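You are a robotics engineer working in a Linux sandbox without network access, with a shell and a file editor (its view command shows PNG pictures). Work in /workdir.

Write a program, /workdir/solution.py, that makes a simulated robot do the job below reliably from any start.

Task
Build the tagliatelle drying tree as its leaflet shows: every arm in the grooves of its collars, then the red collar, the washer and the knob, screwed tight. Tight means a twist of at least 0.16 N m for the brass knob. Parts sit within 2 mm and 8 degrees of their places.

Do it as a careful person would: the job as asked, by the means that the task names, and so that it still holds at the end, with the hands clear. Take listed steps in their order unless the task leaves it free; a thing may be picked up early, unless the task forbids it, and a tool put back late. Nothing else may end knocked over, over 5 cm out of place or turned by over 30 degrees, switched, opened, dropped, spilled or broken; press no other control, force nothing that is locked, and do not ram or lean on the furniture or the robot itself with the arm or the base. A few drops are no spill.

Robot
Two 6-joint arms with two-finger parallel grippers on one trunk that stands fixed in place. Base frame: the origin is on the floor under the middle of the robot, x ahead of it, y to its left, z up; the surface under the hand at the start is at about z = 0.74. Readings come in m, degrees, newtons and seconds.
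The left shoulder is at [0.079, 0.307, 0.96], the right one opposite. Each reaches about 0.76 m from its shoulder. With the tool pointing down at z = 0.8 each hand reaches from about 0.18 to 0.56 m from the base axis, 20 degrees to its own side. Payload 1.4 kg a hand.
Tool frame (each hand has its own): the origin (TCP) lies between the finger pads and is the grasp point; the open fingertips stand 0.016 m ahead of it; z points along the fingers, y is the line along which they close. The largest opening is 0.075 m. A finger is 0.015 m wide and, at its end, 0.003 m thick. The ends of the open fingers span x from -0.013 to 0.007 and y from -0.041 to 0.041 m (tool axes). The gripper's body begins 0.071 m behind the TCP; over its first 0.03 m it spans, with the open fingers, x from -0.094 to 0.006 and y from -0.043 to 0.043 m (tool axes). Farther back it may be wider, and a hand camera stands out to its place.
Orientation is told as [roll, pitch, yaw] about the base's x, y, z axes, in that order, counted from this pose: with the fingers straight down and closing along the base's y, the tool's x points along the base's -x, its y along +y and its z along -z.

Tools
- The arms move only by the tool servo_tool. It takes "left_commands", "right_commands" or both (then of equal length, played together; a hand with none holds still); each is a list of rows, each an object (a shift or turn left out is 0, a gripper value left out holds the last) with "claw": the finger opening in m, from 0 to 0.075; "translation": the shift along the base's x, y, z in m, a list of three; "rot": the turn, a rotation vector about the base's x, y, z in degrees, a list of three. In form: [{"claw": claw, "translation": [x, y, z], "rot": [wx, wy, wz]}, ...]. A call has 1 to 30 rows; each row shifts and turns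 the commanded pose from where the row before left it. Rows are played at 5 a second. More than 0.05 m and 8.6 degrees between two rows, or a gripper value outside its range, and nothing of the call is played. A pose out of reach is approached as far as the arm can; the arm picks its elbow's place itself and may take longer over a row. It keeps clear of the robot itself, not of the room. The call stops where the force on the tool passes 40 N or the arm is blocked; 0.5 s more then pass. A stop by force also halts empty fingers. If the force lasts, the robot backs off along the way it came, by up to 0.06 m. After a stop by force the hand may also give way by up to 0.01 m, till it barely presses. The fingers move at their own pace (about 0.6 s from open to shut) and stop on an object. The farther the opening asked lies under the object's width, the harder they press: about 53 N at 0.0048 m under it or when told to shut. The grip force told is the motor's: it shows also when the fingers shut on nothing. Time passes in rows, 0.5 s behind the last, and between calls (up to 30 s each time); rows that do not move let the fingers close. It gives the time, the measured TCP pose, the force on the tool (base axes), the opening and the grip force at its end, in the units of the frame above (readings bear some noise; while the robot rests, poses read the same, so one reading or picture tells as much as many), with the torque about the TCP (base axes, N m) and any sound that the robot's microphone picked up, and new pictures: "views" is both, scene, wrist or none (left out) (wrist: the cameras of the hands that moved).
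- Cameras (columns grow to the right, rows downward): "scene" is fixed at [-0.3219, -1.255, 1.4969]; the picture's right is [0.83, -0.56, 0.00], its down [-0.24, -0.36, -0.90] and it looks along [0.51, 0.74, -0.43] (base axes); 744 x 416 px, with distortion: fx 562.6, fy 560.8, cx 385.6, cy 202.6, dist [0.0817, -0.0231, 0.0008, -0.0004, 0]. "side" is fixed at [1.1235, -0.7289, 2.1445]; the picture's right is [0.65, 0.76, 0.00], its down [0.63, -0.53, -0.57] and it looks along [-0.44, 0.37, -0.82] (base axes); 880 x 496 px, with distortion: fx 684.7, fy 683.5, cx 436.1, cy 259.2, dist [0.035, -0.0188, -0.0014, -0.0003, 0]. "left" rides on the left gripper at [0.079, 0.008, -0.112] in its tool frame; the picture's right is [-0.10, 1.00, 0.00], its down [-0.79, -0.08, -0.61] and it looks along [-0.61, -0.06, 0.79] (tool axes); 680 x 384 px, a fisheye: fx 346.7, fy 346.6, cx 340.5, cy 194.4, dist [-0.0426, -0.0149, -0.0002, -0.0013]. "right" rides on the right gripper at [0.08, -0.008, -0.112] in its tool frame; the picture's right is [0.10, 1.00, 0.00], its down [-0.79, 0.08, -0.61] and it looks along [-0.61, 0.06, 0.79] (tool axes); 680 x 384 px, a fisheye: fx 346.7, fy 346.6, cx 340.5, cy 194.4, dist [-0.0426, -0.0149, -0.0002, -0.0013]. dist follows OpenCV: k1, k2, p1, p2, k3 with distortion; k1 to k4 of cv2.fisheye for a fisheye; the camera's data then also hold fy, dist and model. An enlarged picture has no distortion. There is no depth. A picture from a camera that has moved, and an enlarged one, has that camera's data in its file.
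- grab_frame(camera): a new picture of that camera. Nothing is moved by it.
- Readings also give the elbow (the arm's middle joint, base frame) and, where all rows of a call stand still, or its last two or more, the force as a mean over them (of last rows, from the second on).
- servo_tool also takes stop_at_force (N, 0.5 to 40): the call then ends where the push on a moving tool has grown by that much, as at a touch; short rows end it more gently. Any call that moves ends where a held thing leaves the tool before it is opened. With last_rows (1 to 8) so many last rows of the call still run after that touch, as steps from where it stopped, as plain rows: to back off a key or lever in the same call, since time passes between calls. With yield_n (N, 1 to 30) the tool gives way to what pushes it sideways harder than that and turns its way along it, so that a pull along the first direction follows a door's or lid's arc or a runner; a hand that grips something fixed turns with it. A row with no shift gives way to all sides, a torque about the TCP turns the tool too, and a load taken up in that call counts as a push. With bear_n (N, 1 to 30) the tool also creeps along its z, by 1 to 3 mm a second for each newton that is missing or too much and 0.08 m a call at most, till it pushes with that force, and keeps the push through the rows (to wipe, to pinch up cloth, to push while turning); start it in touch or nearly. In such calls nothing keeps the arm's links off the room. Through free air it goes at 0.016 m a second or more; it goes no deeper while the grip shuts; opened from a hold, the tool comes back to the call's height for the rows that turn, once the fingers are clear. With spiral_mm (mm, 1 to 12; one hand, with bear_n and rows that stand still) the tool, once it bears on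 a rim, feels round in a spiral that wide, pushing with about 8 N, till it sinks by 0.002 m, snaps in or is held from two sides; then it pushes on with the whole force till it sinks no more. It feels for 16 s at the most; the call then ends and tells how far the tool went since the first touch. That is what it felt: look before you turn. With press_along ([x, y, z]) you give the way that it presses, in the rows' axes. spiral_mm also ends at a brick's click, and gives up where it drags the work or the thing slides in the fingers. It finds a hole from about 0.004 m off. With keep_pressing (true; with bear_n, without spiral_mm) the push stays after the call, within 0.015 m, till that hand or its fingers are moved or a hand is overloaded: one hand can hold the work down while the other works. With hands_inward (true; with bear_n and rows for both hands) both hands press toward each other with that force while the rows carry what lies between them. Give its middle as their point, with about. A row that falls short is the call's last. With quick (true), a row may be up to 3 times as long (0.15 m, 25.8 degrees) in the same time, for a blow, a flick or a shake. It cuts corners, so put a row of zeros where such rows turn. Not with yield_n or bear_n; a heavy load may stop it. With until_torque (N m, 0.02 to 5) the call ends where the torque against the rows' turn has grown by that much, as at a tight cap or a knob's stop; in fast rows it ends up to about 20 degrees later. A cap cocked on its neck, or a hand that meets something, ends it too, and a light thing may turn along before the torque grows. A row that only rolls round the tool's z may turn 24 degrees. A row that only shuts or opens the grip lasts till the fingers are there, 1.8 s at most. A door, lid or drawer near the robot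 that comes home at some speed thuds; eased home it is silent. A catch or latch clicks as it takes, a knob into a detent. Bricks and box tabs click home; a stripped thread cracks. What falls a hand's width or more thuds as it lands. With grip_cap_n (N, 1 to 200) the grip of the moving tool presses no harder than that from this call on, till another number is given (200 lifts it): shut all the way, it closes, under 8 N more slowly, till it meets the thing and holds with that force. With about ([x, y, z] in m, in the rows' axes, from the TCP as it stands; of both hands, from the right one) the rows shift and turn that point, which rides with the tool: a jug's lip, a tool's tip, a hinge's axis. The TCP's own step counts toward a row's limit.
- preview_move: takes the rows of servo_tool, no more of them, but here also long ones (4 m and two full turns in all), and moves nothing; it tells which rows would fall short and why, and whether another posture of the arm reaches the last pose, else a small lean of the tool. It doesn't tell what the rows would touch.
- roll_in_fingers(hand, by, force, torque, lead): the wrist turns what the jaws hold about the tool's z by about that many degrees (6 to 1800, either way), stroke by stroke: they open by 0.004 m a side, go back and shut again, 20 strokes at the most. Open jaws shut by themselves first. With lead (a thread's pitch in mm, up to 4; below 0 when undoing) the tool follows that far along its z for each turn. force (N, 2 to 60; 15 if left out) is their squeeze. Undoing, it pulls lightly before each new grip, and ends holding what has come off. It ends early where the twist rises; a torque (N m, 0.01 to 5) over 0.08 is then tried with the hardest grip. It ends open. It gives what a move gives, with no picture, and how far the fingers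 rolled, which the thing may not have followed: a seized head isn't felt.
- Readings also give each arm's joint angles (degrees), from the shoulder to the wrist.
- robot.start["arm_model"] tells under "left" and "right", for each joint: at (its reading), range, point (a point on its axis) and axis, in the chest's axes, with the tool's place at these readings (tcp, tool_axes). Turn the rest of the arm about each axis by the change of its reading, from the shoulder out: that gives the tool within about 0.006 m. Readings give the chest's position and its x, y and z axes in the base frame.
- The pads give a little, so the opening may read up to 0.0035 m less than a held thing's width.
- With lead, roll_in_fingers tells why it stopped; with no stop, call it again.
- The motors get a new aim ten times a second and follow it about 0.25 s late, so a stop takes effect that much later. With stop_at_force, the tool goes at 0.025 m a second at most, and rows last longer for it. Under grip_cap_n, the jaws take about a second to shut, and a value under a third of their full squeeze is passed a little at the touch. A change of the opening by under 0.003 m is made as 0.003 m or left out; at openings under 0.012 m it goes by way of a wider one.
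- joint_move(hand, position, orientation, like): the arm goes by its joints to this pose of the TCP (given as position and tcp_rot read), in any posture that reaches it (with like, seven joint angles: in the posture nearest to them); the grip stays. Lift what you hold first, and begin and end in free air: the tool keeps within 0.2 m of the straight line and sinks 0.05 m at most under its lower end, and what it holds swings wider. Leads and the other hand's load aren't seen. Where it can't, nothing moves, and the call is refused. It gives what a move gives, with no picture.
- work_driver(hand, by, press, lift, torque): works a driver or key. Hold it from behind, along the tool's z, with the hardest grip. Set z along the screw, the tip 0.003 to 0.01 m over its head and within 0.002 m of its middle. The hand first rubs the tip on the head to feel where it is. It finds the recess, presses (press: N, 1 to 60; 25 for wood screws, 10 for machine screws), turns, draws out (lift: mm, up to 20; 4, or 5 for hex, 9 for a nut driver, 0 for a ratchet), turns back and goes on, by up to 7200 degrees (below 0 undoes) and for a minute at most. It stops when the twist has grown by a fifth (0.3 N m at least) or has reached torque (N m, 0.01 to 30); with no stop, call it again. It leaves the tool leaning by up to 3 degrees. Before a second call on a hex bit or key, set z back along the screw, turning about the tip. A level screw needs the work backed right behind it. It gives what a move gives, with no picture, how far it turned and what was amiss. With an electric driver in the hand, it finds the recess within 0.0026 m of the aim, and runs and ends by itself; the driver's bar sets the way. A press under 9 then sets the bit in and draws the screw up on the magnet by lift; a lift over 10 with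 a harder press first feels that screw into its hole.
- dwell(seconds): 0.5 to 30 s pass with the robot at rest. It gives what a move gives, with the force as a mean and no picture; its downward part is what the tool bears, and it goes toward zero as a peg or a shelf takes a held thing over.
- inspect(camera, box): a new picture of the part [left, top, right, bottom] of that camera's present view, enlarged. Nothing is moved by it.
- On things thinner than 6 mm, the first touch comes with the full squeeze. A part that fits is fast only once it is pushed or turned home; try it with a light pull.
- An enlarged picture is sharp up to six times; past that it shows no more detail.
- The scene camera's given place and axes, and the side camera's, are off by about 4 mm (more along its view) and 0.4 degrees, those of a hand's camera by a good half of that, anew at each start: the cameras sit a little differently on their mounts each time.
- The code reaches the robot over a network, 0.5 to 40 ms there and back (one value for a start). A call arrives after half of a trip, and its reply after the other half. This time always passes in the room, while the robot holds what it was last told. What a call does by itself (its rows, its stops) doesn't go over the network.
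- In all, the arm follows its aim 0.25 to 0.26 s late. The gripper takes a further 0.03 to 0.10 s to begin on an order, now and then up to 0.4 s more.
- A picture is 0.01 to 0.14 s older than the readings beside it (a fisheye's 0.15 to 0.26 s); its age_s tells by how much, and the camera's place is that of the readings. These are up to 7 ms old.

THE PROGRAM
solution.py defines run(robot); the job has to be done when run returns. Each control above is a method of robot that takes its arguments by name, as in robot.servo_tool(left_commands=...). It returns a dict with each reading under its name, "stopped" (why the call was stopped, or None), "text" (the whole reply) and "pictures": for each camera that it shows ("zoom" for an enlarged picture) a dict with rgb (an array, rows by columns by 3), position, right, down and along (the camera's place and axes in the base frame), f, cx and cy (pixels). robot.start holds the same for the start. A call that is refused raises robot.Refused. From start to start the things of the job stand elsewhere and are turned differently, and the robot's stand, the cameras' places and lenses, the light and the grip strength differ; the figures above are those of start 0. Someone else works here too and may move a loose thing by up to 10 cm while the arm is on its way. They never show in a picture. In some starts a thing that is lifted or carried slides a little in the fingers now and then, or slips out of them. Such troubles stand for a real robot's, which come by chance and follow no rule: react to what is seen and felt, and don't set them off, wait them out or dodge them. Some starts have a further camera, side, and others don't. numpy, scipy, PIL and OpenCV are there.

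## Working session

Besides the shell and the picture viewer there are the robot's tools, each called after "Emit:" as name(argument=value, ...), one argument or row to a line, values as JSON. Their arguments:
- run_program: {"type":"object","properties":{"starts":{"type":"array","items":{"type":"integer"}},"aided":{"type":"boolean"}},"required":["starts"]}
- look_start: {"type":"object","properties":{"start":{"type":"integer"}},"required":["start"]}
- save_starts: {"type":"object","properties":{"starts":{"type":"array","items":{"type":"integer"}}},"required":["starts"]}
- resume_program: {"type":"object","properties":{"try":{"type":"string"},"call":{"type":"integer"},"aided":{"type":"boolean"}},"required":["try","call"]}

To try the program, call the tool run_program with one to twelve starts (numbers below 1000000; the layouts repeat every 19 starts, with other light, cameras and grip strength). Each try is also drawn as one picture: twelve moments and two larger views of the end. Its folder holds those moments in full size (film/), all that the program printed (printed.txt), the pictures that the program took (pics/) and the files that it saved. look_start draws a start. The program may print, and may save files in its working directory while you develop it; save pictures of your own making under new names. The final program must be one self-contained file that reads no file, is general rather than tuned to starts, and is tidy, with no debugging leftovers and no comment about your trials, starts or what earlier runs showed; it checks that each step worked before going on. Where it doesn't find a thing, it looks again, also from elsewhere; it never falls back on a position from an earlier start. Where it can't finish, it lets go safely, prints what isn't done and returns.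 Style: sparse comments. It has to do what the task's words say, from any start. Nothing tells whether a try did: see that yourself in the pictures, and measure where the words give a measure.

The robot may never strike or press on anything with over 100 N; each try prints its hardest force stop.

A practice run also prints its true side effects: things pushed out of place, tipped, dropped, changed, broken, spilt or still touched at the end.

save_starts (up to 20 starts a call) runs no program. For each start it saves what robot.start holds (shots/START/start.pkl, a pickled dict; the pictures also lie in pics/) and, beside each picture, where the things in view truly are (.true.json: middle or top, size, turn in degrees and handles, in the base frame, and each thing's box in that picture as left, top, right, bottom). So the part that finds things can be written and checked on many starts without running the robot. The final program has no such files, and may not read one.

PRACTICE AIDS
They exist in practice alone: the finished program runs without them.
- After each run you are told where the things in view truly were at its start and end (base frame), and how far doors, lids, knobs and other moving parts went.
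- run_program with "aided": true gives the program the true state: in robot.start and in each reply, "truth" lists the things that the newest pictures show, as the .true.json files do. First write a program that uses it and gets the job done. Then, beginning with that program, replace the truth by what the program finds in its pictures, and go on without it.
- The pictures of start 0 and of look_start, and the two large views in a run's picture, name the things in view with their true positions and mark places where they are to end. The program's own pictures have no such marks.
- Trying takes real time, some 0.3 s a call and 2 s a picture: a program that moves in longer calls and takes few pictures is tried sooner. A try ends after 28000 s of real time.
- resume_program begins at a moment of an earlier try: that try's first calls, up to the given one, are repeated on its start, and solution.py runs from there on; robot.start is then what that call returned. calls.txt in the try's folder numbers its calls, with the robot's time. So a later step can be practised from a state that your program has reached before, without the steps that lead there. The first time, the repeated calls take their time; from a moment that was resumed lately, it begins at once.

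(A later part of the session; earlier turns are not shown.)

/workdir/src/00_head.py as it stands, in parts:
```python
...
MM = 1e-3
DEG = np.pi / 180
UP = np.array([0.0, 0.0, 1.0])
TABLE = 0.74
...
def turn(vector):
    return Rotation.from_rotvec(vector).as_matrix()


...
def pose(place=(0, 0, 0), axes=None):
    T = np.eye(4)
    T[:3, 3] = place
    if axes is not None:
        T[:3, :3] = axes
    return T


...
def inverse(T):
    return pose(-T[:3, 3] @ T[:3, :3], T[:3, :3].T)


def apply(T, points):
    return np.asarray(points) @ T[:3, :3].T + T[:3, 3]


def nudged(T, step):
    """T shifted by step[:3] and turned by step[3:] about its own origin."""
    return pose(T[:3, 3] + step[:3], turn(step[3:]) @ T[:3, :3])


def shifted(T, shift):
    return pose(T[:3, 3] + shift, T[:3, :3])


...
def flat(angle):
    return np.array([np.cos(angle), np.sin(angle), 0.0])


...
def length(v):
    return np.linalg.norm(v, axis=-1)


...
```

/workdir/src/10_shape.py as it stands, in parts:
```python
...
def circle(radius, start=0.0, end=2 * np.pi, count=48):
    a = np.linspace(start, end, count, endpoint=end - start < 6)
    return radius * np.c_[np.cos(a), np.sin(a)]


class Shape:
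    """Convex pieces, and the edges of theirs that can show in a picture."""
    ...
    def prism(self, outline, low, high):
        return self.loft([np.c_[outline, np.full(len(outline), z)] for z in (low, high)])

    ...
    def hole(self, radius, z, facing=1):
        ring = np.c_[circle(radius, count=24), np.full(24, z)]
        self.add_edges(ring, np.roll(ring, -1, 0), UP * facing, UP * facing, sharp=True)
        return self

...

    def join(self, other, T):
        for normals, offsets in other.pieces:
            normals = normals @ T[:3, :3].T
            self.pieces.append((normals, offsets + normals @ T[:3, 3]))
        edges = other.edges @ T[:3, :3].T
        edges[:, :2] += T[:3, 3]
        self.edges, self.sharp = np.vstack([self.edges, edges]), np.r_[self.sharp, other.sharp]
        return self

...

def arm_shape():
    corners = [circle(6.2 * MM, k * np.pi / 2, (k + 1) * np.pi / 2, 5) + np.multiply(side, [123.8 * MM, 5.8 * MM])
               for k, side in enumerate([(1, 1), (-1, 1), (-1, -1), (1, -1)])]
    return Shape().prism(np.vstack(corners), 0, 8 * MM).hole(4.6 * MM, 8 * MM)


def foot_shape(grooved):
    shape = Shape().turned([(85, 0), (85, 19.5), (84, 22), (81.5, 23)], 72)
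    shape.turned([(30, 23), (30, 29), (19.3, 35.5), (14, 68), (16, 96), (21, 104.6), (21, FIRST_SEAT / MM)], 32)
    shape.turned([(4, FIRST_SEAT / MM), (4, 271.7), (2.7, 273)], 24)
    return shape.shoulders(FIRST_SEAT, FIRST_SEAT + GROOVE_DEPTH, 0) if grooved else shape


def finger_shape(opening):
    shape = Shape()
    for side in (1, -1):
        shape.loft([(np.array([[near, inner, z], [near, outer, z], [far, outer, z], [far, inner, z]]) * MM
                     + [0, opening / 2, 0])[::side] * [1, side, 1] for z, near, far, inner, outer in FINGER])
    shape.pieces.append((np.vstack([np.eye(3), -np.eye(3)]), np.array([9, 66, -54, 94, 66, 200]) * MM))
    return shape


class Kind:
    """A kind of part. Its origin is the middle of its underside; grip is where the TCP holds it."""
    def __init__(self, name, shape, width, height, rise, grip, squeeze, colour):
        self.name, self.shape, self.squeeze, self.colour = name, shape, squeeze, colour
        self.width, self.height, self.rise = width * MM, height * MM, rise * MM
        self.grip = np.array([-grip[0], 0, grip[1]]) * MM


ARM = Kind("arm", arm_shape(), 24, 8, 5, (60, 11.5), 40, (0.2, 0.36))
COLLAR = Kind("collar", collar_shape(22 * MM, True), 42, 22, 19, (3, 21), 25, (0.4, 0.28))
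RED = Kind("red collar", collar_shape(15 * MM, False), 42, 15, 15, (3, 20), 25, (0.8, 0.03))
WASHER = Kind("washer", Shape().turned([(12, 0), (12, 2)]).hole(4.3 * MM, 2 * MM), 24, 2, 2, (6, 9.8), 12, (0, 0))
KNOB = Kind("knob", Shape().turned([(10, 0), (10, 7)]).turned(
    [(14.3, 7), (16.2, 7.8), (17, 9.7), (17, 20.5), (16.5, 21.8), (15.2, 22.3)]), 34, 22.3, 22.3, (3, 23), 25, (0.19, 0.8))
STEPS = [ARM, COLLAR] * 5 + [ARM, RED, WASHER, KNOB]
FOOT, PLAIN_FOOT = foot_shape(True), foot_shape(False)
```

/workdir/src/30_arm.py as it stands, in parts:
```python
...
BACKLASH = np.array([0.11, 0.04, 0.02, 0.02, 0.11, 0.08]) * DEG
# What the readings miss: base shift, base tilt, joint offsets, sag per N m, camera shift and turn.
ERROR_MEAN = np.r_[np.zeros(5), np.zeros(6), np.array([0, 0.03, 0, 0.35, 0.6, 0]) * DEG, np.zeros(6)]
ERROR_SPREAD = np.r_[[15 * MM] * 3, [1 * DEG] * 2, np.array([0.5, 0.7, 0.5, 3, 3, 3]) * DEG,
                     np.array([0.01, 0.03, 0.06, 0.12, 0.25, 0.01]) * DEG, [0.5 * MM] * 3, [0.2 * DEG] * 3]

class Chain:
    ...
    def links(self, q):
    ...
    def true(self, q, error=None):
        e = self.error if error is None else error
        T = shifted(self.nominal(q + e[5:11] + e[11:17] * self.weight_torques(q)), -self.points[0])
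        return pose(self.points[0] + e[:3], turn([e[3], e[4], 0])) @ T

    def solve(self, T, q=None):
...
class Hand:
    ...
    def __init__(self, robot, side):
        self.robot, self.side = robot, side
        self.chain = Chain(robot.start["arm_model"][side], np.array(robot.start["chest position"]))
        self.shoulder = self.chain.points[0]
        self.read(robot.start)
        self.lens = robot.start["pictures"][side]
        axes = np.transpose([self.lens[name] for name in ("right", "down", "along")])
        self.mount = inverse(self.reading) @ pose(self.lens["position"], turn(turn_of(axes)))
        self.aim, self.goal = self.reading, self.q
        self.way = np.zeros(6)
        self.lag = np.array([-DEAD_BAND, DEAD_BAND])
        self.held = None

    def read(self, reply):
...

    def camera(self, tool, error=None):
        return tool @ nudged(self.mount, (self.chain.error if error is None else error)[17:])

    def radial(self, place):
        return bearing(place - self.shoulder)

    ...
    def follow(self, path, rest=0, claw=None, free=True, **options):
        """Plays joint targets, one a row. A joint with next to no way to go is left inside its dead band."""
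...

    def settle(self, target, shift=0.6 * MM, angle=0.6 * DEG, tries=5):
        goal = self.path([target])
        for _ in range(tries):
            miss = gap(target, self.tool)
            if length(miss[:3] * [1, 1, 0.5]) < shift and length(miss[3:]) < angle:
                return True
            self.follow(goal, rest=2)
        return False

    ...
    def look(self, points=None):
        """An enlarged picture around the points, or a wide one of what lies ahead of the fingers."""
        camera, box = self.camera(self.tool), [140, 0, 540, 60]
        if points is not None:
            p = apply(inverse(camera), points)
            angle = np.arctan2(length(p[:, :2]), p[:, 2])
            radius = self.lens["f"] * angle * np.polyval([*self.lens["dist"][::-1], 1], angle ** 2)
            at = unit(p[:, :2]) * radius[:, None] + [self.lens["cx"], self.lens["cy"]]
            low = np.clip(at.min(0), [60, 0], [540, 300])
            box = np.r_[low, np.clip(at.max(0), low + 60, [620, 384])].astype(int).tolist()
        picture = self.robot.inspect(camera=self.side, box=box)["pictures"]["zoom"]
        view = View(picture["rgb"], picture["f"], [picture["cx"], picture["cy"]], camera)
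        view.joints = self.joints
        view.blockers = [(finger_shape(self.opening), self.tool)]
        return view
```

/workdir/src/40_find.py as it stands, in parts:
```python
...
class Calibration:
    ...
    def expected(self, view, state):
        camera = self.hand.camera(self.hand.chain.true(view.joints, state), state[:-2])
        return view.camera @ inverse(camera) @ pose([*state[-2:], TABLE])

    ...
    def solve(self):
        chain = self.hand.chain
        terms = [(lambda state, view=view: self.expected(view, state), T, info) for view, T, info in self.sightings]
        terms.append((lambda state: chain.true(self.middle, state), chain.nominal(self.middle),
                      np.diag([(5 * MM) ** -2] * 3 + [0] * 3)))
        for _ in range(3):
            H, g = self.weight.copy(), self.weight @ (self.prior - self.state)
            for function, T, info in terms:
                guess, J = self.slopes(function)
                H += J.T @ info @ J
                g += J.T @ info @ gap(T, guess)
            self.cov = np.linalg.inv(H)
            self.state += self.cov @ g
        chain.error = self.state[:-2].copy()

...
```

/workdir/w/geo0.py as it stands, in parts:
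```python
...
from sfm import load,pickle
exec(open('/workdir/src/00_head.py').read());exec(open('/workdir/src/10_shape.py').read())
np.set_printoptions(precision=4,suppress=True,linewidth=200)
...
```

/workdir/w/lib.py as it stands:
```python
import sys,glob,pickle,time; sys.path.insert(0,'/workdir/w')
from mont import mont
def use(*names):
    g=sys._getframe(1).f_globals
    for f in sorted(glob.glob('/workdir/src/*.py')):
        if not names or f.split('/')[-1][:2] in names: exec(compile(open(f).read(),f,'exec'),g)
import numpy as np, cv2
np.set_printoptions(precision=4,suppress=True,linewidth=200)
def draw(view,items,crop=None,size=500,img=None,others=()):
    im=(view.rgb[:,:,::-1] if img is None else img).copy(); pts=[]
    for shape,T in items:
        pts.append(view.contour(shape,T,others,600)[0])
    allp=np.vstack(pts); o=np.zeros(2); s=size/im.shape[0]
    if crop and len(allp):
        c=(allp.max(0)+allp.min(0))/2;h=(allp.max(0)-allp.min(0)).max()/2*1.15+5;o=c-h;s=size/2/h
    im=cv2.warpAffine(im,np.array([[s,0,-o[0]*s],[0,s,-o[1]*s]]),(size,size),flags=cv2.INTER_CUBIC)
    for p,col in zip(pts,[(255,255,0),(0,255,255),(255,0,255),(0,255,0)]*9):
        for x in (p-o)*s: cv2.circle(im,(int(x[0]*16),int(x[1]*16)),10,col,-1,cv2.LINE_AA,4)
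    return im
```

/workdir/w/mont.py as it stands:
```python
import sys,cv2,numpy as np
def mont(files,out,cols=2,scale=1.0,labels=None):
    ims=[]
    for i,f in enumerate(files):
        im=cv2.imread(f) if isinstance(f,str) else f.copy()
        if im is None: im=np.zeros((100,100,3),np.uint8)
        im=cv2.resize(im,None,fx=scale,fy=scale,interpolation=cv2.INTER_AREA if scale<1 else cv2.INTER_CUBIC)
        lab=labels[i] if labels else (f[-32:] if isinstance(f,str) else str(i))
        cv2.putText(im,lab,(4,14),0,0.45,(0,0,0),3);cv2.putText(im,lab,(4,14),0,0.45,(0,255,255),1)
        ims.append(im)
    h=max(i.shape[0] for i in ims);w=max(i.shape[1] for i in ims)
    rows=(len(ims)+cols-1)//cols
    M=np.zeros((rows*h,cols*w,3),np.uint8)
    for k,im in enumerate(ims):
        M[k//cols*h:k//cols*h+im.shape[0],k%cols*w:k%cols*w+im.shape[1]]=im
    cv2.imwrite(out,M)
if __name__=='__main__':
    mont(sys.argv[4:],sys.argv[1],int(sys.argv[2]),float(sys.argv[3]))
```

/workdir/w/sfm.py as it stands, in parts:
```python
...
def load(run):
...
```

View /workdir/w/m1.png

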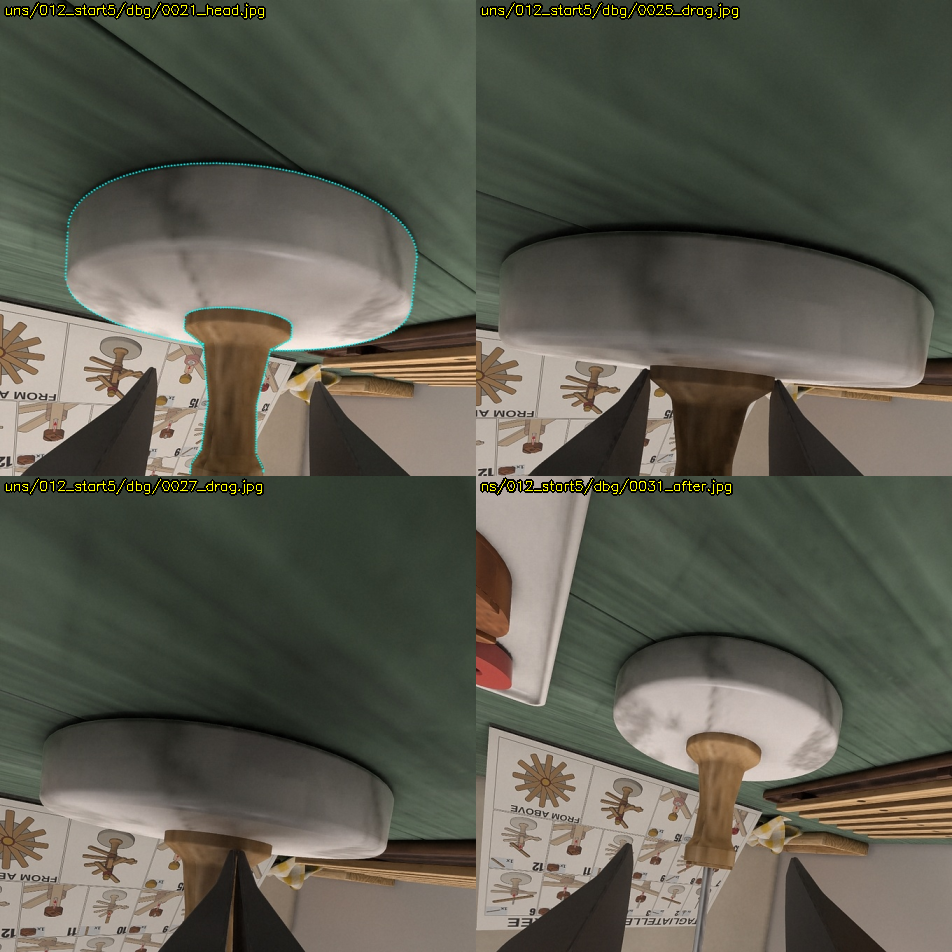

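```bash
cd /workdir; ls runs/008_start17 runs/008_start17/pics; sed -n 1,60p runs/008_start17/solution.py | tail -40; cat w/sfm.py | head -30
```

```text
runs/008_start17:
calls.txt
film
film.png
log.pkl
pics
printed.txt
solution.py

runs/008_start17/pics:
000_left.json
000_left.png
000_right.json
000_right.png
000_scene.json
000_scene.png
000_side.json
000_side.png
005_zoom.json
005_zoom.png
006_zoom.json
006_zoom.png
008_zoom.json
008_zoom.png
009_zoom.json
009_zoom.png
011_zoom.json
011_zoom.png
012_zoom.json
012_zoom.png
015_zoom.json
015_zoom.png
016_zoom.json
016_zoom.png
023_zoom.json
023_zoom.png
024_zoom.json
024_zoom.png
        r=getattr(s.robot,name)(**k); s.n+=1
        if 'left_position' in r: s.r=r
        s.log.append((name,k,r)); return r
    def rows(s,h,p,R,step=.02,astep=6,claw=None):
        p0,Rc=s.cmd[h]; d=np.array(p)-p0; w=np.degrees(logr(R@Rc.T))
        n=int(max(1,np.ceil(np.linalg.norm(d)/step),np.ceil(np.linalg.norm(w)/astep)))
        row={'translation':(d/n).tolist(),'rot':(w/n).tolist()}
        if claw is not None: row['claw']=claw
        return [dict(row) for _ in range(n)]
    def go(s,h,p,R=None,step=.02,astep=6,claw=None,hold=0,quiet=False,**k):
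        R=s.cmd[h][1] if R is None else R
        rows=s.rows(h,p,R,step,astep,claw)+[{'translation':[0,0,0]}]*hold
        while rows:
            r=s.call('servo_tool',**{h+'_commands':rows[:30]},**k); rows=rows[30:]
            if r['stopped']: break
        s.cmd[h]=(np.array(p,float),R)
        pp,RR=s.pose(h)
        if not quiet: print(s.n,h,'t',r['time_s'],'cmd',np.array(p),'err mm',np.round((pp-p)*1e3,1),'deg',np.round(np.degrees(logr(RR@R.T)),1),'F',r[h+'_force'],'M',r[h+'_moment'],'o',r[h+'_opening'],r['stopped'] or '')
        return r
    def claw(s,h,w,**k):
        r=s.call('servo_tool',**{h+'_commands':[{'claw':w}]},**k)
        print(s.n,h,'claw',w,'->',r[h+'_opening'],r[h+'_grasp_force'],r['stopped'] or '');return r
    def save(s):
        pickle.dump(s.log,open('log.pkl','wb'))
def run(robot):
    D=Dev(robot)
    try:
        D.go('right',[.36,-.33,.93],tool(0,10),hold=2,quiet=True)
        D.go('left',[.36,.2,1.0],tool(-10,40),hold=2,quiet=True)
        for w in (.075,.05,.024,0.0):
            D.call('servo_tool',left_commands=[{'claw':w}]*4,right_commands=[{'claw':w}]*4)
            for h in('left','right'): D.call('inspect',camera=h,box=[190,60,490,360])
        if abs(robot.start['right_position'][1]+.1275)<.002:
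            D.call('servo_tool',left_commands=[{'claw':.04}]*4,right_commands=[{'claw':.075}]*4)
            D.go('right',[.33,-.13,1.08],tool(0,55),hold=2,quiet=True)
            D.go('right',[.36,-.03,1.08],tool(90,55),hold=2,quiet=True)
            D.go('left',[.43,.14,1.04],tool(0,45),hold=4,quiet=True)
            D.call('inspect',camera='right',box=[190,0,490,300])
            D.call('inspect',camera='right',box=[280,60,400,180])
    finally: D.save()
import sys; sys.path.insert(0,'/workdir/w')
from kin import *
import cv2,time
from scipy.optimize import least_squares
from scipy.sparse import lil_matrix
np.set_printoptions(precision=2,suppress=True,linewidth=200)
def logr(R): return Rot.from_matrix(R).as_rotvec()
def load(run):
    L=pickle.load(open(run+'/log.pkl','rb')); st=L[0][2]
    K={h:Kin(st['arm_model'][h],np.array(st['chest position'])) for h in('left','right')}
    V=[];last=st;prevq={h:K[h].at for h in K};qq={h:K[h].at for h in K}
    for n,a,r in L[1:]:
        if 'left_position' in r:
            last=r
            for h in K:
                q=np.radians(r[h+'_joint angles'])[[0,1,3,4,5,6]]
                if np.abs(q-qq[h]).max()>.02: prevq[h]=qq[h]
                qq[h]=q
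        if n=='inspect':
            h=a['camera'];p=r['pictures']['zoom']
            Rc=Rot.from_matrix(np.array([p['right'],p['down'],p['along']]).T).as_matrix()
            tp=np.array(last[h+'_position']);tR=Rot.from_euler('xyz',last[h+'_tcp_rot'],degrees=True).as_matrix()@R0
            V.append(dict(h=h,img=p['rgb'],C=np.array(p['position']),R=Rc,f=p['f'],c=np.array([p['cx'],p['cy']]),q=qq[h],dq=qq[h]-prevq[h],tp=tp,tR=tR))
    return st,K,V
def feats(v,sift,cl):
    g=cv2.cvtColor(v['img'],cv2.COLOR_RGB2GRAY)
    s=0.0007; C=v['C']; ext=.33
    fw=v['R'][:,2].copy(); fw[2]=0; c=C[:2]+fw[:2]*.2
    N=int(2*ext/s)
    A=np.array([[s,0,c[0]-ext-C[0]],[0,s,c[1]-ext-C[1]],[0,0,.745-C[2]]])
```

```bash
cd /workdir; python3 w/mont.py w/m1.png 4 0.55 $(ls runs/005_start5/pics/*_zoom.png | sed -n '13,40p' | head -16)
```

```text
(no output)
```

View /workdir/w/m1.png

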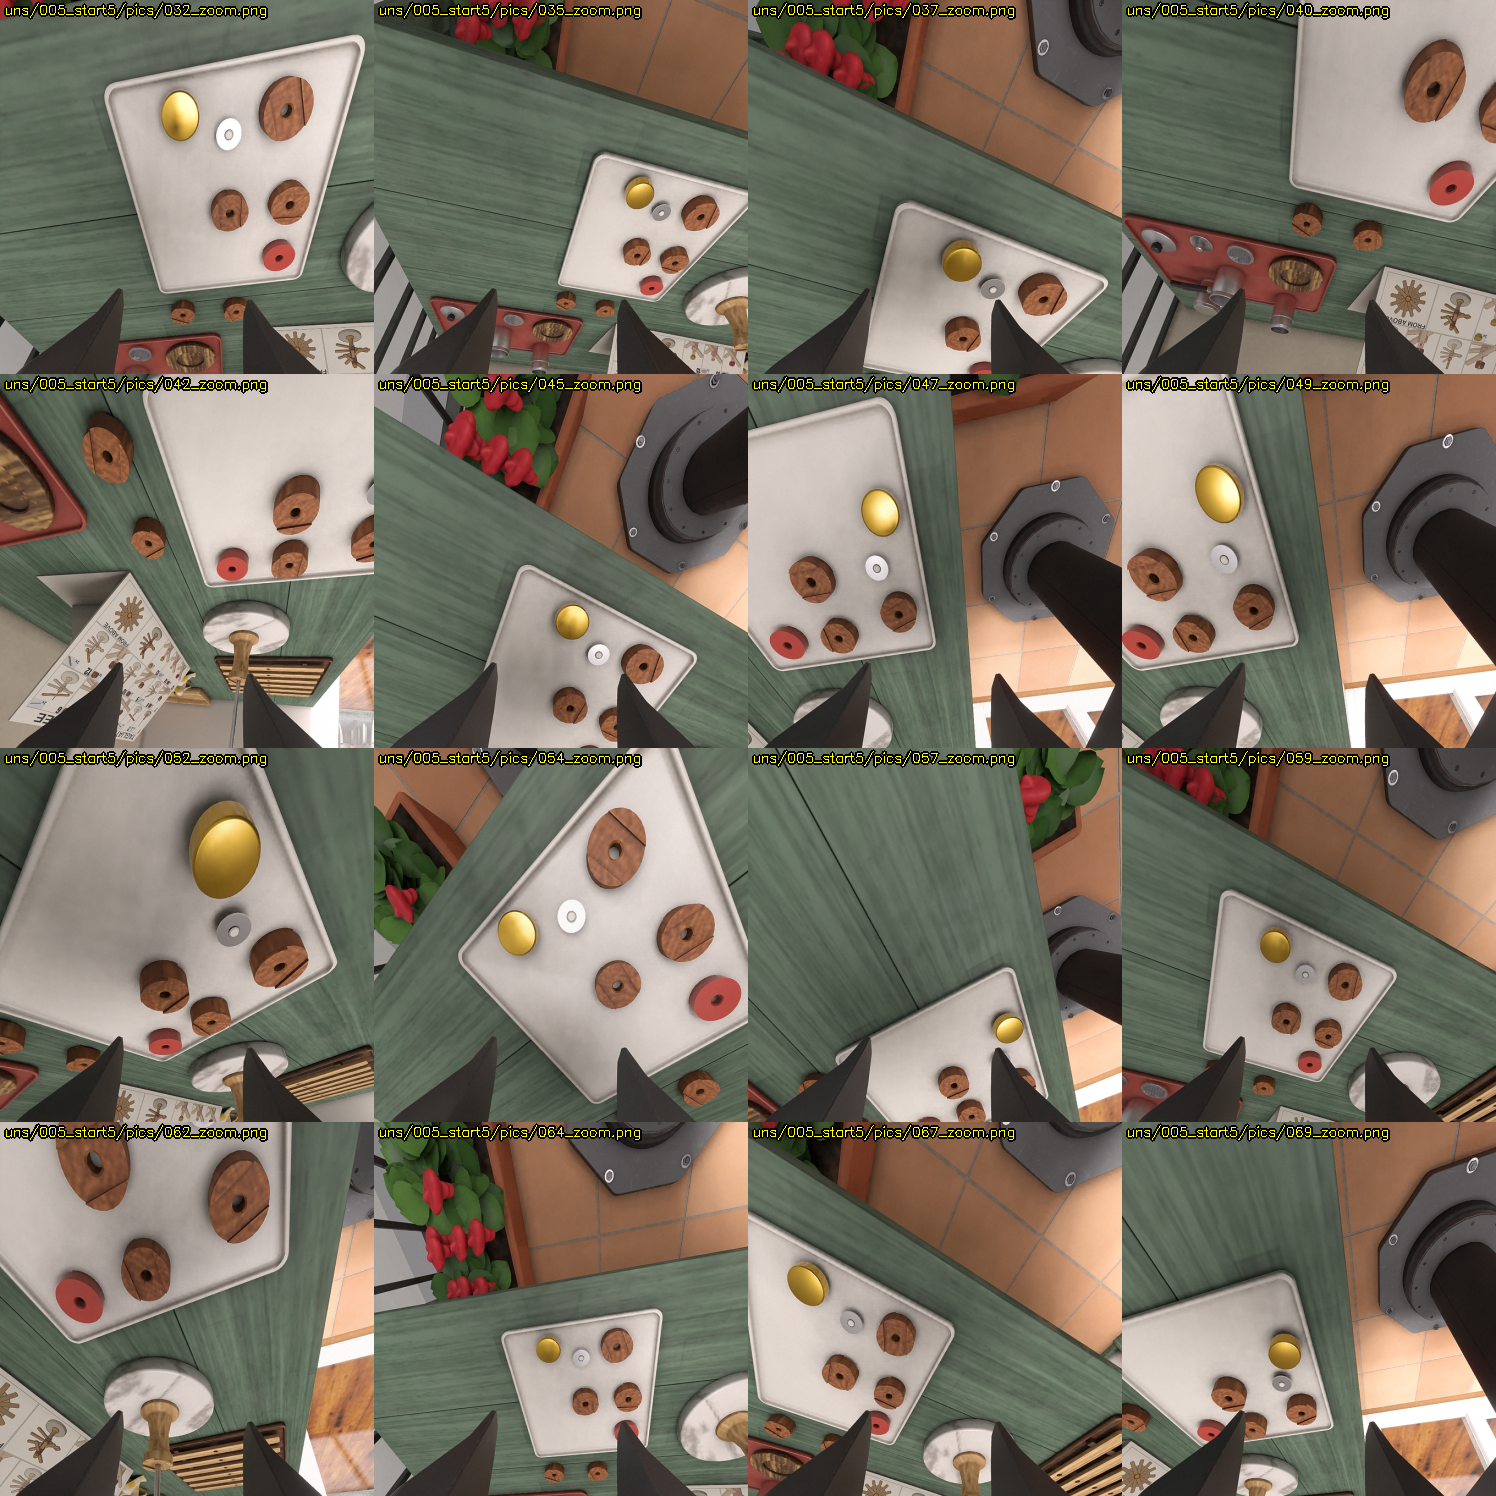

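```bash
cd /workdir; python3 w/mont.py w/m1.png 2 0.9 runs/008_start17/pics/02[34]_zoom.png; python3 - <<'E'
import pickle,numpy as np
d=pickle.load(open('shots/0/start.pkl','rb'))
print(d['arm_model']['right'])
E
ls runs/012_start5/film
```

```text
{'at': [23.6, 3.87, 0.0, 92.32, 83.88, 89.48, 23.25], 'range': [[-148.0, 173.0], [-88.0, 118.0], [0.0, 0.0], [2.0, 175.0], [-88.0, 88.0], [2.0, 178.0], [-118.0, 118.0]], 'point': [[0.06, -0.3, -0.0409], [0.0783, -0.292, 0.0], [0.0783, -0.292, 0.0], [0.0947, -0.2848, 0.2634], [0.3238, -0.1847, 0.2966], [0.3599, -0.169, 0.2226], [0.3235, -0.1845, 0.1873]], 'axis': [[0.0, 0.0, 1.0], [-0.4003, 0.9164, 0.0], [0.0, 0.0, 0.0], [-0.4003, 0.9164, 0.0], [-0.4003, 0.9164, 0.0], [-0.9164, -0.4003, 0.0014], [-0.0049, 0.0077, -1.0]], 'slides': [False, False, False, False, False, False, False], 'tcp': [0.2789, -0.1838, 0.0565], 'tool_axes': [[-1.0, -0.0061, 0.0048], [-0.006, 1.0, 0.0077], [-0.0049, 0.0077, -1.0]]}
00_0s.png
01_7s.png
02_7s.png
03_14s.png
04_20s.png
05_25s.png
06_25s.png
07_32s.png
08_40s.png
09_45s.png
10_45s.png
11_45s.png
```

View /workdir/w/m1.png

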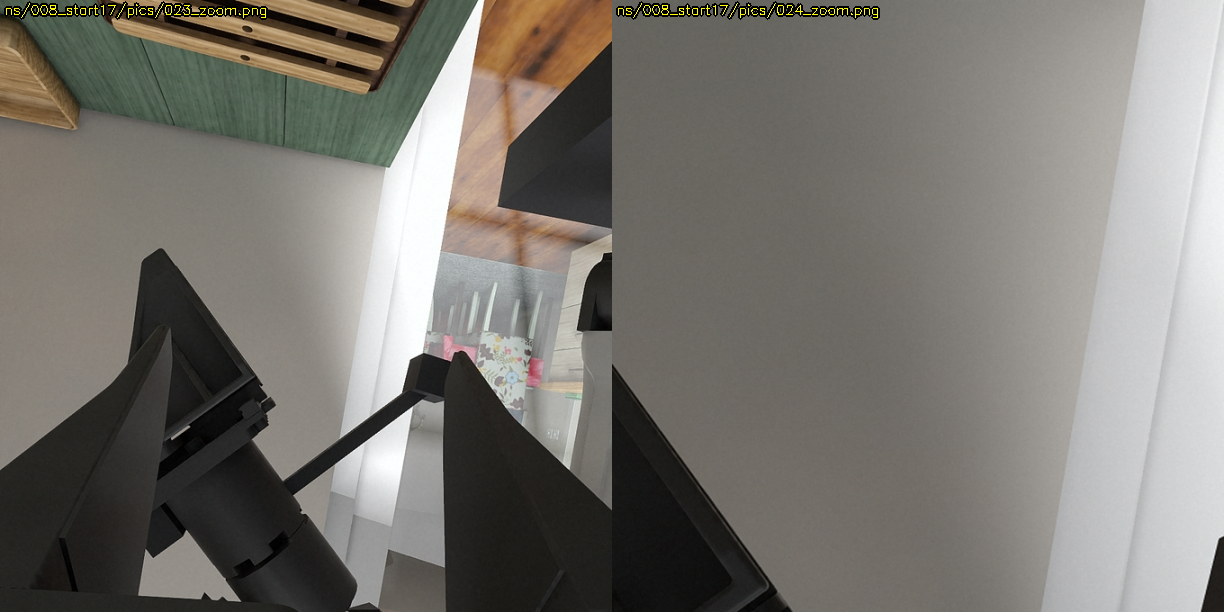

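View /workdir/runs/012_start5/film.png

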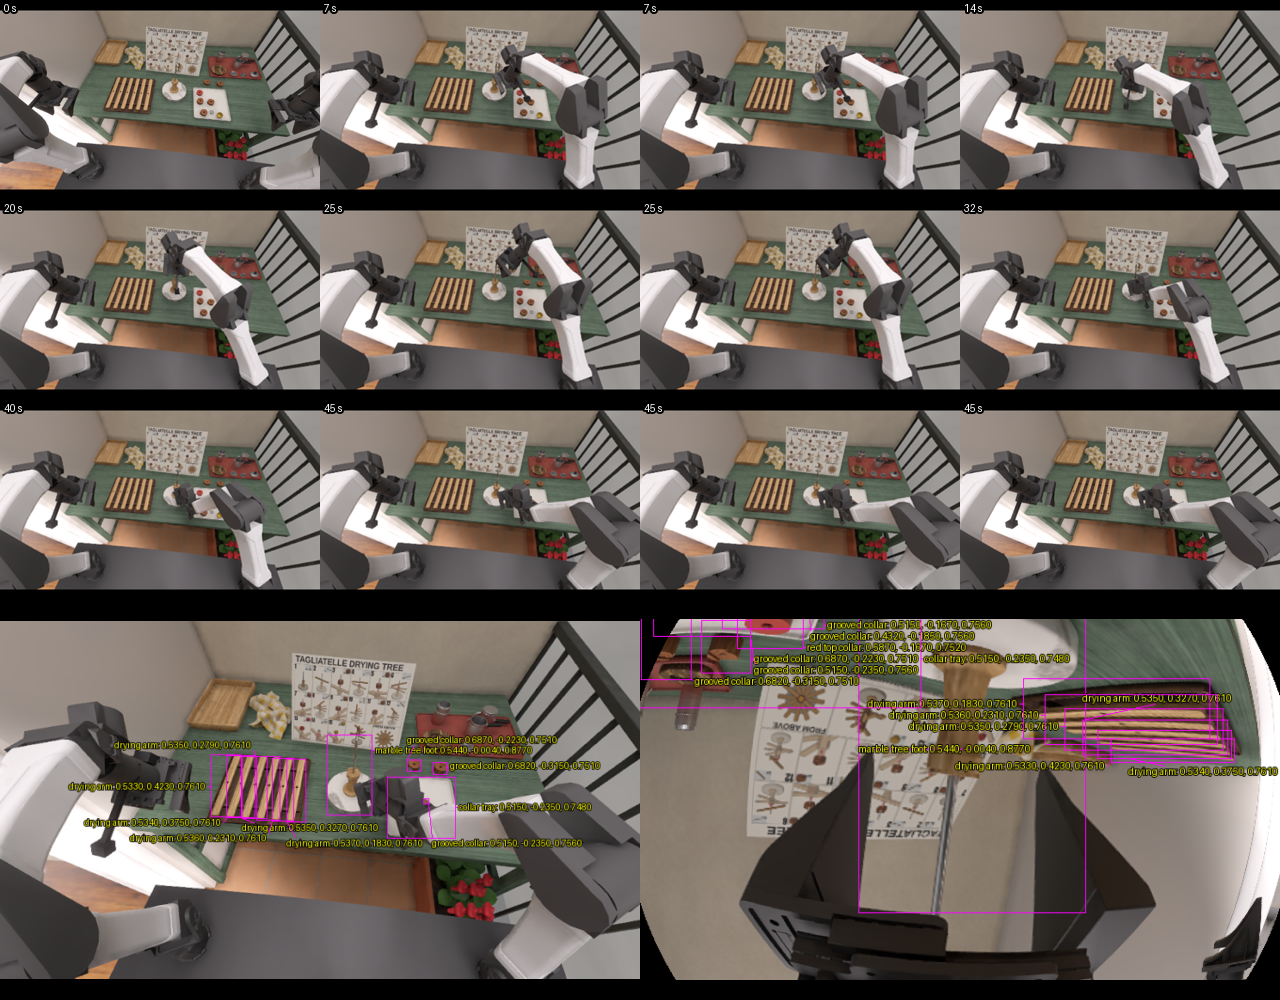

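```bash
cd /workdir; cat w/geofit.py | head -50; ls runs/005_start5/*.pkl; cat w/col.py; python3 - <<'E'
import json
print(json.load(open('/workdir/shots/5/pics/000_right.true.json'))['things'][:2])
E
```

```text
from lib import *
use('00','10','20')
def geofit(make,p,sig,obs,nobj,Ts,view_cov=None,iters=6,objcov=None,others=None):
    """obs: list of (view,obj index). shared object pose + per-view pose slack + shape params"""
    p=np.array(p,float);p0=p.copy();Ts=list(Ts);T0=list(Ts);dv=np.zeros((len(obs),6));m=len(p)
    view_cov=spread(.15,.03,.03) if view_cov is None else view_cov
    objcov=spread(3,.2,5,.3) if objcov is None else objcov
    for it in range(iters):
        S=make(p);dS=[(make(p+.05*e).edges-S.edges)/.05 for e in np.eye(m)]
        n=m+6*nobj+6*len(obs);H=np.zeros((n,n));g=np.zeros(n);sup=[]
        for j,(v,o) in enumerate(obs):
            T=nudged(Ts[o],dv[j]);eye=apply(inverse(T),v.eye)
            a,b,n1,n2=S.edges.transpose(1,0,2);f1,f2=((eye-a)*n1).sum(1)>0,((eye-a)*n2).sum(1)>0
            seen=length(np.cross(unit(a-eye),unit(b-eye)))*((f1!=f2)|f1&S.sharp);tot=np.cumsum(seen);at=(np.arange(700)+.5)/700*tot[-1];k=np.searchsorted(tot,at);fr=((tot[k]-at)/(seen[k]+1e-12))[:,None]
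            P=b[k]+(a[k]-b[k])*fr;keep=~S.hides(P,eye,-.1*MM)&v.clear(apply(T,P),others[j] if others else ());P,k,fr=P[keep],k[keep],fr[keep]
            if len(P)<30: continue
            W=apply(T,P);px=v.pixels(W);nr=unit(v.pixels(apply(T,P+1e-5*unit(b-a)[k]))-px)[:,::-1]*[-1,1]
            sl=np.stack([((v.pixels(W+1e-6*e)-px)*nr).sum(1) for e in np.eye(3)],1)/1e-6
            J6=np.c_[sl,np.cross(W-T[:3,3],sl)];Jp=np.stack([((d[k,1]*(1-fr)+d[k,0]*fr)@T[:3,:3].T*sl).sum(1) for d in dS],1)
            width=max(1,np.median(length(sl))*.0008*.6**it)
            off,w=edge_peaks(v.edge_strength(px,nr,int(3*width)+2));like=w*np.exp(-.5*(off/width)**2);sh=like/(like.sum(1,keepdims=True)+.25)*.3/width**2
            J=np.c_[Jp,J6,J6];ix=np.r_[:m,m+6*o+np.arange(6),m+6*nobj+6*j+np.arange(6)]
            H[np.ix_(ix,ix)]+=(J*sh.sum(1)[:,None]).T@J;g[ix]+=J.T@(sh*off).sum(1);sup.append(like.max(1).mean())
        pw=np.r_[1/np.array(sig)**2*np.ones(m),np.tile(1/np.diag(objcov),nobj),np.tile(1/np.diag(view_cov),len(obs))]
        d=np.linalg.solve(H+np.diag(pw),g-pw*np.r_[p-p0,np.ravel([gap(a,b) for a,b in zip(Ts,T0)]),dv.ravel()])*1.2
        p+=d[:m];Ts=[nudged(T,d[m+6*o:m+6*o+6]) for o,T in enumerate(Ts)];dv+=d[m+6*nobj:].reshape(-1,6)
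    print('params',p.round(2),'+-',np.sqrt(np.diag(np.linalg.inv(H+np.diag(pw))))[:m].round(2),'support',np.mean(sup).round(2))
    for T in Ts: print('   ',T[:3,3].round(4),round(yaw_of(T)/DEG,1),round(tilt_of(T)/DEG,2))
    return p,Ts,dv
def collar(p,red=False):
    h,d,gw,tw,hr,R=p
    s=Shape().turned([(R,d),(R,h-(0 if red else d))]);half=np.arccos(gw/2/R)
    for (lo,hi,yaw) in [(0,d,0)]+([] if red else [(h-d,h,tw*DEG)]):
        for a in (yaw+np.pi/2,yaw-np.pi/2): s.prism(circle(R*MM,a-half,a+half,15),lo*MM,hi*MM)
    return s.hole(hr*MM,(h-(0 if red else d))*MM,1)
def foot(p):
    s=Shape().turned([(85-p[14],0),(85,p[14]),(85,p[0]-p[1]),(85-.3*p[1],p[0]-.3*p[1]),(85-p[1],p[0])],96)
    s.turned([(p[2],p[0]),(p[2],p[3]),(p[4],p[5]),(p[6],p[7]),(p[8],p[9]),(p[12],p[10]),(p[12],p[11])])
    half=np.arccos(12.5/21)
    for a in (np.pi/2,-np.pi/2): s.prism(circle(p[12]*MM,a-half,a+half,15),p[11]*MM,(p[11]+p[15])*MM)
    s.turned([(p[13],p[11]),(p[13],256)],24)
    return s
def arm(p):
    L,W,H,r,hr=p
    o=np.vstack([circle(r*MM,a,a+np.pi/2,5)+np.array([sx*(L/2-r),sy*(W/2-r)])*MM for a,sx,sy in((0,1,1),(np.pi/2,-1,1),(np.pi,-1,-1),(-np.pi/2,1,-1))])
    return Shape().prism(o,0,H*MM).hole(hr*MM,H*MM,1)
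def knob(p):
    rh,hh,R,H,f1,f2=p
    return Shape().turned([(rh,0),(rh,hh)]).turned([(R-f1,hh),(R-.3*f1,hh+.3*f1),(R,hh+f1),(R,H-f2),(R-.3*f2,H-.3*f2),(R-f2,H)])
if __name__=='__main__':
runs/005_start5/M.pkl
runs/005_start5/log.pkl
runs/005_start5/poses.pkl
runs/005_start5/poses2.pkl
runs/005_start5/poses3.pkl
import json,cv2,numpy as np,glob
np.set_printoptions(precision=2,suppress=True,linewidth=200)
S={}
ims=[]
for s in range(19):
  for h in('right','left'):
    im=cv2.imread(f'shots/{s}/pics/000_{h}.png')[:,:,::-1].astype(np.float32)
    if h=='right': ims.append(im[:250,120:560,::-1].astype(np.uint8))
    L=np.log(im+4);lum=L.mean(2);a=L[...,0]-L[...,1];b=L[...,1]-L[...,2]
    F=np.dstack([lum,a,b])
    g=(a<-.1)&(lum>3.3);g[220:]=0
    S.setdefault('table',[]).append(np.median(F[g],0));tab=S['table'][-1]
    for t in json.load(open(f'shots/{s}/pics/000_{h}.true.json'))['things']:
        x0,y0,x1,y1=t.get('box',[0,0,0,0])
        if y1>145 and 'tray' not in t['name'] or y1>200 or x1-x0<8 or 'arm' in t['name'] or 'foot' in t['name']: continue
        w,hh=(x1-x0)//4,(y1-y0)//4
        c=F[y0+hh:y1-hh,x0+w:x1-w].reshape(-1,3)
        S.setdefault(t['name'],[]).append(np.median(c,0)-[tab[0],0,0])
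for k,v in S.items():
    v=np.array(v);print(k,len(v),np.median(v,0),v.min(0),v.max(0))
cv2.imwrite('w/m1.png',cv2.resize(np.vstack([np.hstack((ims+[ims[0]])[k:k+5]) for k in range(0,20,5)]),None,fx=.7,fy=.7,interpolation=cv2.INTER_AREA))
[{'name': 'marble tree foot', 'centre': [0.586, 0.01, 0.876], 'size': [0.17, 0.17, 0.273], 'yaw': -64.0, 'tilt': 0, 'foot_top_z': [0.74, 1.013], 'box': [497, 238, 654, 444]}, {'name': 'drying arm', 'centre': [0.533, 0.423, 0.761], 'size': [0.26, 0.024, 0.008], 'yaw': 1.0, 'tilt': 0, 'foot_top_z': [0.757, 0.765], 'box': [641, 212, 688, 295]}]
```

```bash
cd /workdir; python3 - <<'E'
import re
p='src/00_head.py';s=open(p).read()
s=s.replace('import cv2\n','from functools import lru_cache\nfrom itertools import product\n\nimport cv2\n')
open(p,'w').write(s)

p='src/10_shape.py';s=open(p).read()
s=s.replace('''    def join(self, other, T):''','''    def distance(self, points):
        return min((points @ normals.T - offsets).max(1).min() for normals, offsets in self.pieces)

    def cloud(self, spacing=4 * MM):
        points = np.vstack([np.linspace(a, b, int(length(b - a) / spacing) + 2) for a, b, _, _ in self.edges])
        return points[np.unique(np.rint(points / spacing), axis=0, return_index=True)[1]]

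    def join(self, other, T):''')
s=s.replace('''def arm_shape():
    corners = [circle(6.2 * MM, k * np.pi / 2, (k + 1) * np.pi / 2, 5) + np.multiply(side, [123.8 * MM, 5.8 * MM])
               for k, side in enumerate([(1, 1), (-1, 1), (-1, -1), (1, -1)])]
    return Shape().prism(np.vstack(corners), 0, 8 * MM).hole(4.6 * MM, 8 * MM)
''','''def slab(long, wide, corner, height):
    arcs = [circle(corner, k * np.pi / 2, (k + 1) * np.pi / 2, 5) + np.multiply(side, [long / 2 - corner, wide / 2 - corner])
            for k, side in enumerate([(1, 1), (-1, 1), (-1, -1), (1, -1)])]
    return Shape().prism(np.vstack(arcs) * MM, 0, height * MM)
''')
s=s.replace('def finger_shape(opening):','@lru_cache(50)\ndef gripper_shape(opening):')
s=s.replace('''        self.grip = np.array([-grip[0], 0, grip[1]]) * MM
''','''        self.grip = np.array([-grip[0], 0, grip[1]]) * MM
        self.cloud = shape.cloud()
''')
s=s.replace('Kind("arm", arm_shape(),','Kind("arm", slab(260, 24, 6.2, 8).hole(4.6 * MM, 8 * MM),')
s=s.replace('FOOT, PLAIN_FOOT = foot_shape(True), foot_shape(False)','FOOT, PLAIN_FOOT = foot_shape(True), foot_shape(False)\nTRAY = slab(240, 220, 10, 17)')
open(p,'w').write(s)

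p='src/30_arm.py';s=open(p).read()
s=s.replace('camera shift and turn.','gripper shift and turn.').replace('[0.5 * MM] * 3, [0.2 * DEG] * 3]','[0.8 * MM] * 3, [0.2 * DEG] * 3]')
s=s.replace('''turn([e[3], e[4], 0])) @ T
''','''turn([e[3], e[4], 0])) @ T @ pose(e[17:20], turn(e[20:23]))
''')
s=s.replace('''    def camera(self, tool, error=None):
        return tool @ nudged(self.mount, (self.chain.error if error is None else error)[17:])

''','')
s=s.replace('camera, box = self.camera(self.tool), [140','camera, box = self.tool @ self.mount, [140').replace('finger_shape(','gripper_shape(')
s=s.replace('''    def settle(self''','''    def clearance(self, T, obstacles, opening, q=None, load=None):
        """The distance of gripper, camera, forearm and load from obstacle points and the table."""
        local = apply(inverse(T), obstacles)
        near = local[length(local) < 0.25]
        stalk = apply(T, np.linspace(self.mount[:3, 3], [0, 0, -0.125], 5))
        balls = [(stalk[0], 16 * MM)] + [(p, 9 * MM) for p in stalk[1:]]
        if q is not None:
            joints = self.chain.links(q)[2]
            balls += [(p, 45 * MM) for p in [*joints[4:], *np.linspace(joints[3], joints[2], 6)[:4]]]
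        room = [min(length(obstacles - p).min(), p[2] - TABLE) - radius for p, radius in balls]
        if len(near):
            room.append(gripper_shape(round(opening, 3)).distance(near))
            if load:
                room.append(load[0].shape.distance(apply(inverse(load[1]), near)))
        if load:
            room.append(apply(T @ load[1], load[0].cloud)[:, 2].min() - TABLE)
        return min(room)

    def route(self, target, obstacles, opening):
        """Joint targets from here to a pose, by way of backed-off poses where something is in between."""
        ends = [self.joints, self.path([target])[0]]
        room = lambda q: self.clearance(self.chain.true(q), obstacles, opening, q, self.load)
        need = min(25 * MM, 0.8 * min(map(room, ends)) - 0.5 * MM)
        backed = [[], []]
        for nodes, q in zip(backed, ends):
            T = self.chain.true(q)
            for back, up, out in [(0, 0, 0), (0, 0.04, 0), (0.04, 0.05, 0), (0, 0.12, 0), (0.08, 0.12, 0.04),
                                  (0.14, 0.03, 0), (0.12, 0.05, 0.12), (0.15, 0.2, 0.1), (0.24, 0.05, 0.08)]:
                shift = UP * up - flat(self.radial(T[:3, 3])) * back + [0, np.sign(self.shoulder[1]) * out, 0]
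                nodes.append(self.chain.solve(shifted(T, shift), q))
        ways = [[ends[0], a, b, ends[1]] for a, b in product(*backed) if a is not None and b is not None]
        span = lambda a, b: length((b - a) * [0.5, 0.5, 0.35, 0.25, 0.25, 0.15])
        rooms = {}

        def leg(a, b):
            key = a.tobytes() + b.tobytes()
            if key not in rooms:
                rooms[key] = min(room(q) - need - min(0.3 * span(q, ends[0]), 0.3 * span(q, ends[1]), 25 * MM - need)
                                 for q in np.linspace(a, b, int(span(a, b) / 0.015) + 2))
            return rooms[key]

        ways.sort(key=lambda way: sum(map(span, way, way[1:])))
        best = next((way for way in ways if all(leg(a, b) >= 0 for a, b in zip(way, way[1:]))), None)
        best = best or max(ways, key=lambda way: min(map(leg, way, way[1:])))
        return [q for a, b in zip(best, best[1:]) if span(a, b) > 0.1 * MM
                for q in np.linspace(a, b, int(span(a, b) / 0.04) + 3)[1:]]

    def travel(self, target, obstacles, claw=None):
        path = self.route(target, obstacles, max(self.opening, claw or 0)) or [self.joints]
        path.insert(-1, 0.75 * path[-1] + 0.25 * path[-2 if len(path) > 1 else 0])
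        return self.follow(path, rest=2, claw=claw)

    def settle(self''')
s=s.replace('self.held = None','self.load = None')
open(p,'w').write(s)

p='src/40_find.py';s=open(p).read()
s=s.replace('''        camera = self.hand.camera(self.hand.chain.true(view.joints, state), state[:-2])
''','''        camera = self.hand.chain.true(view.joints, state) @ self.hand.mount
''').replace('chain.error = self.state[:-2].copy()','chain.error = self.state[:-2].copy()')
open(p,'w').write(s)
E
python3 - <<'E'
import sys;sys.path.insert(0,'/workdir/w')
from lib import *
t=time.time();use();print(time.time()-t,[len(k.cloud) for k in (ARM,COLLAR,RED,WASHER,KNOB)],len(FOOT.cloud()),len(TRAY.cloud()))
E
```

```text
0.2504115104675293 [304, 318, 222, 28, 184] 1955 516
```

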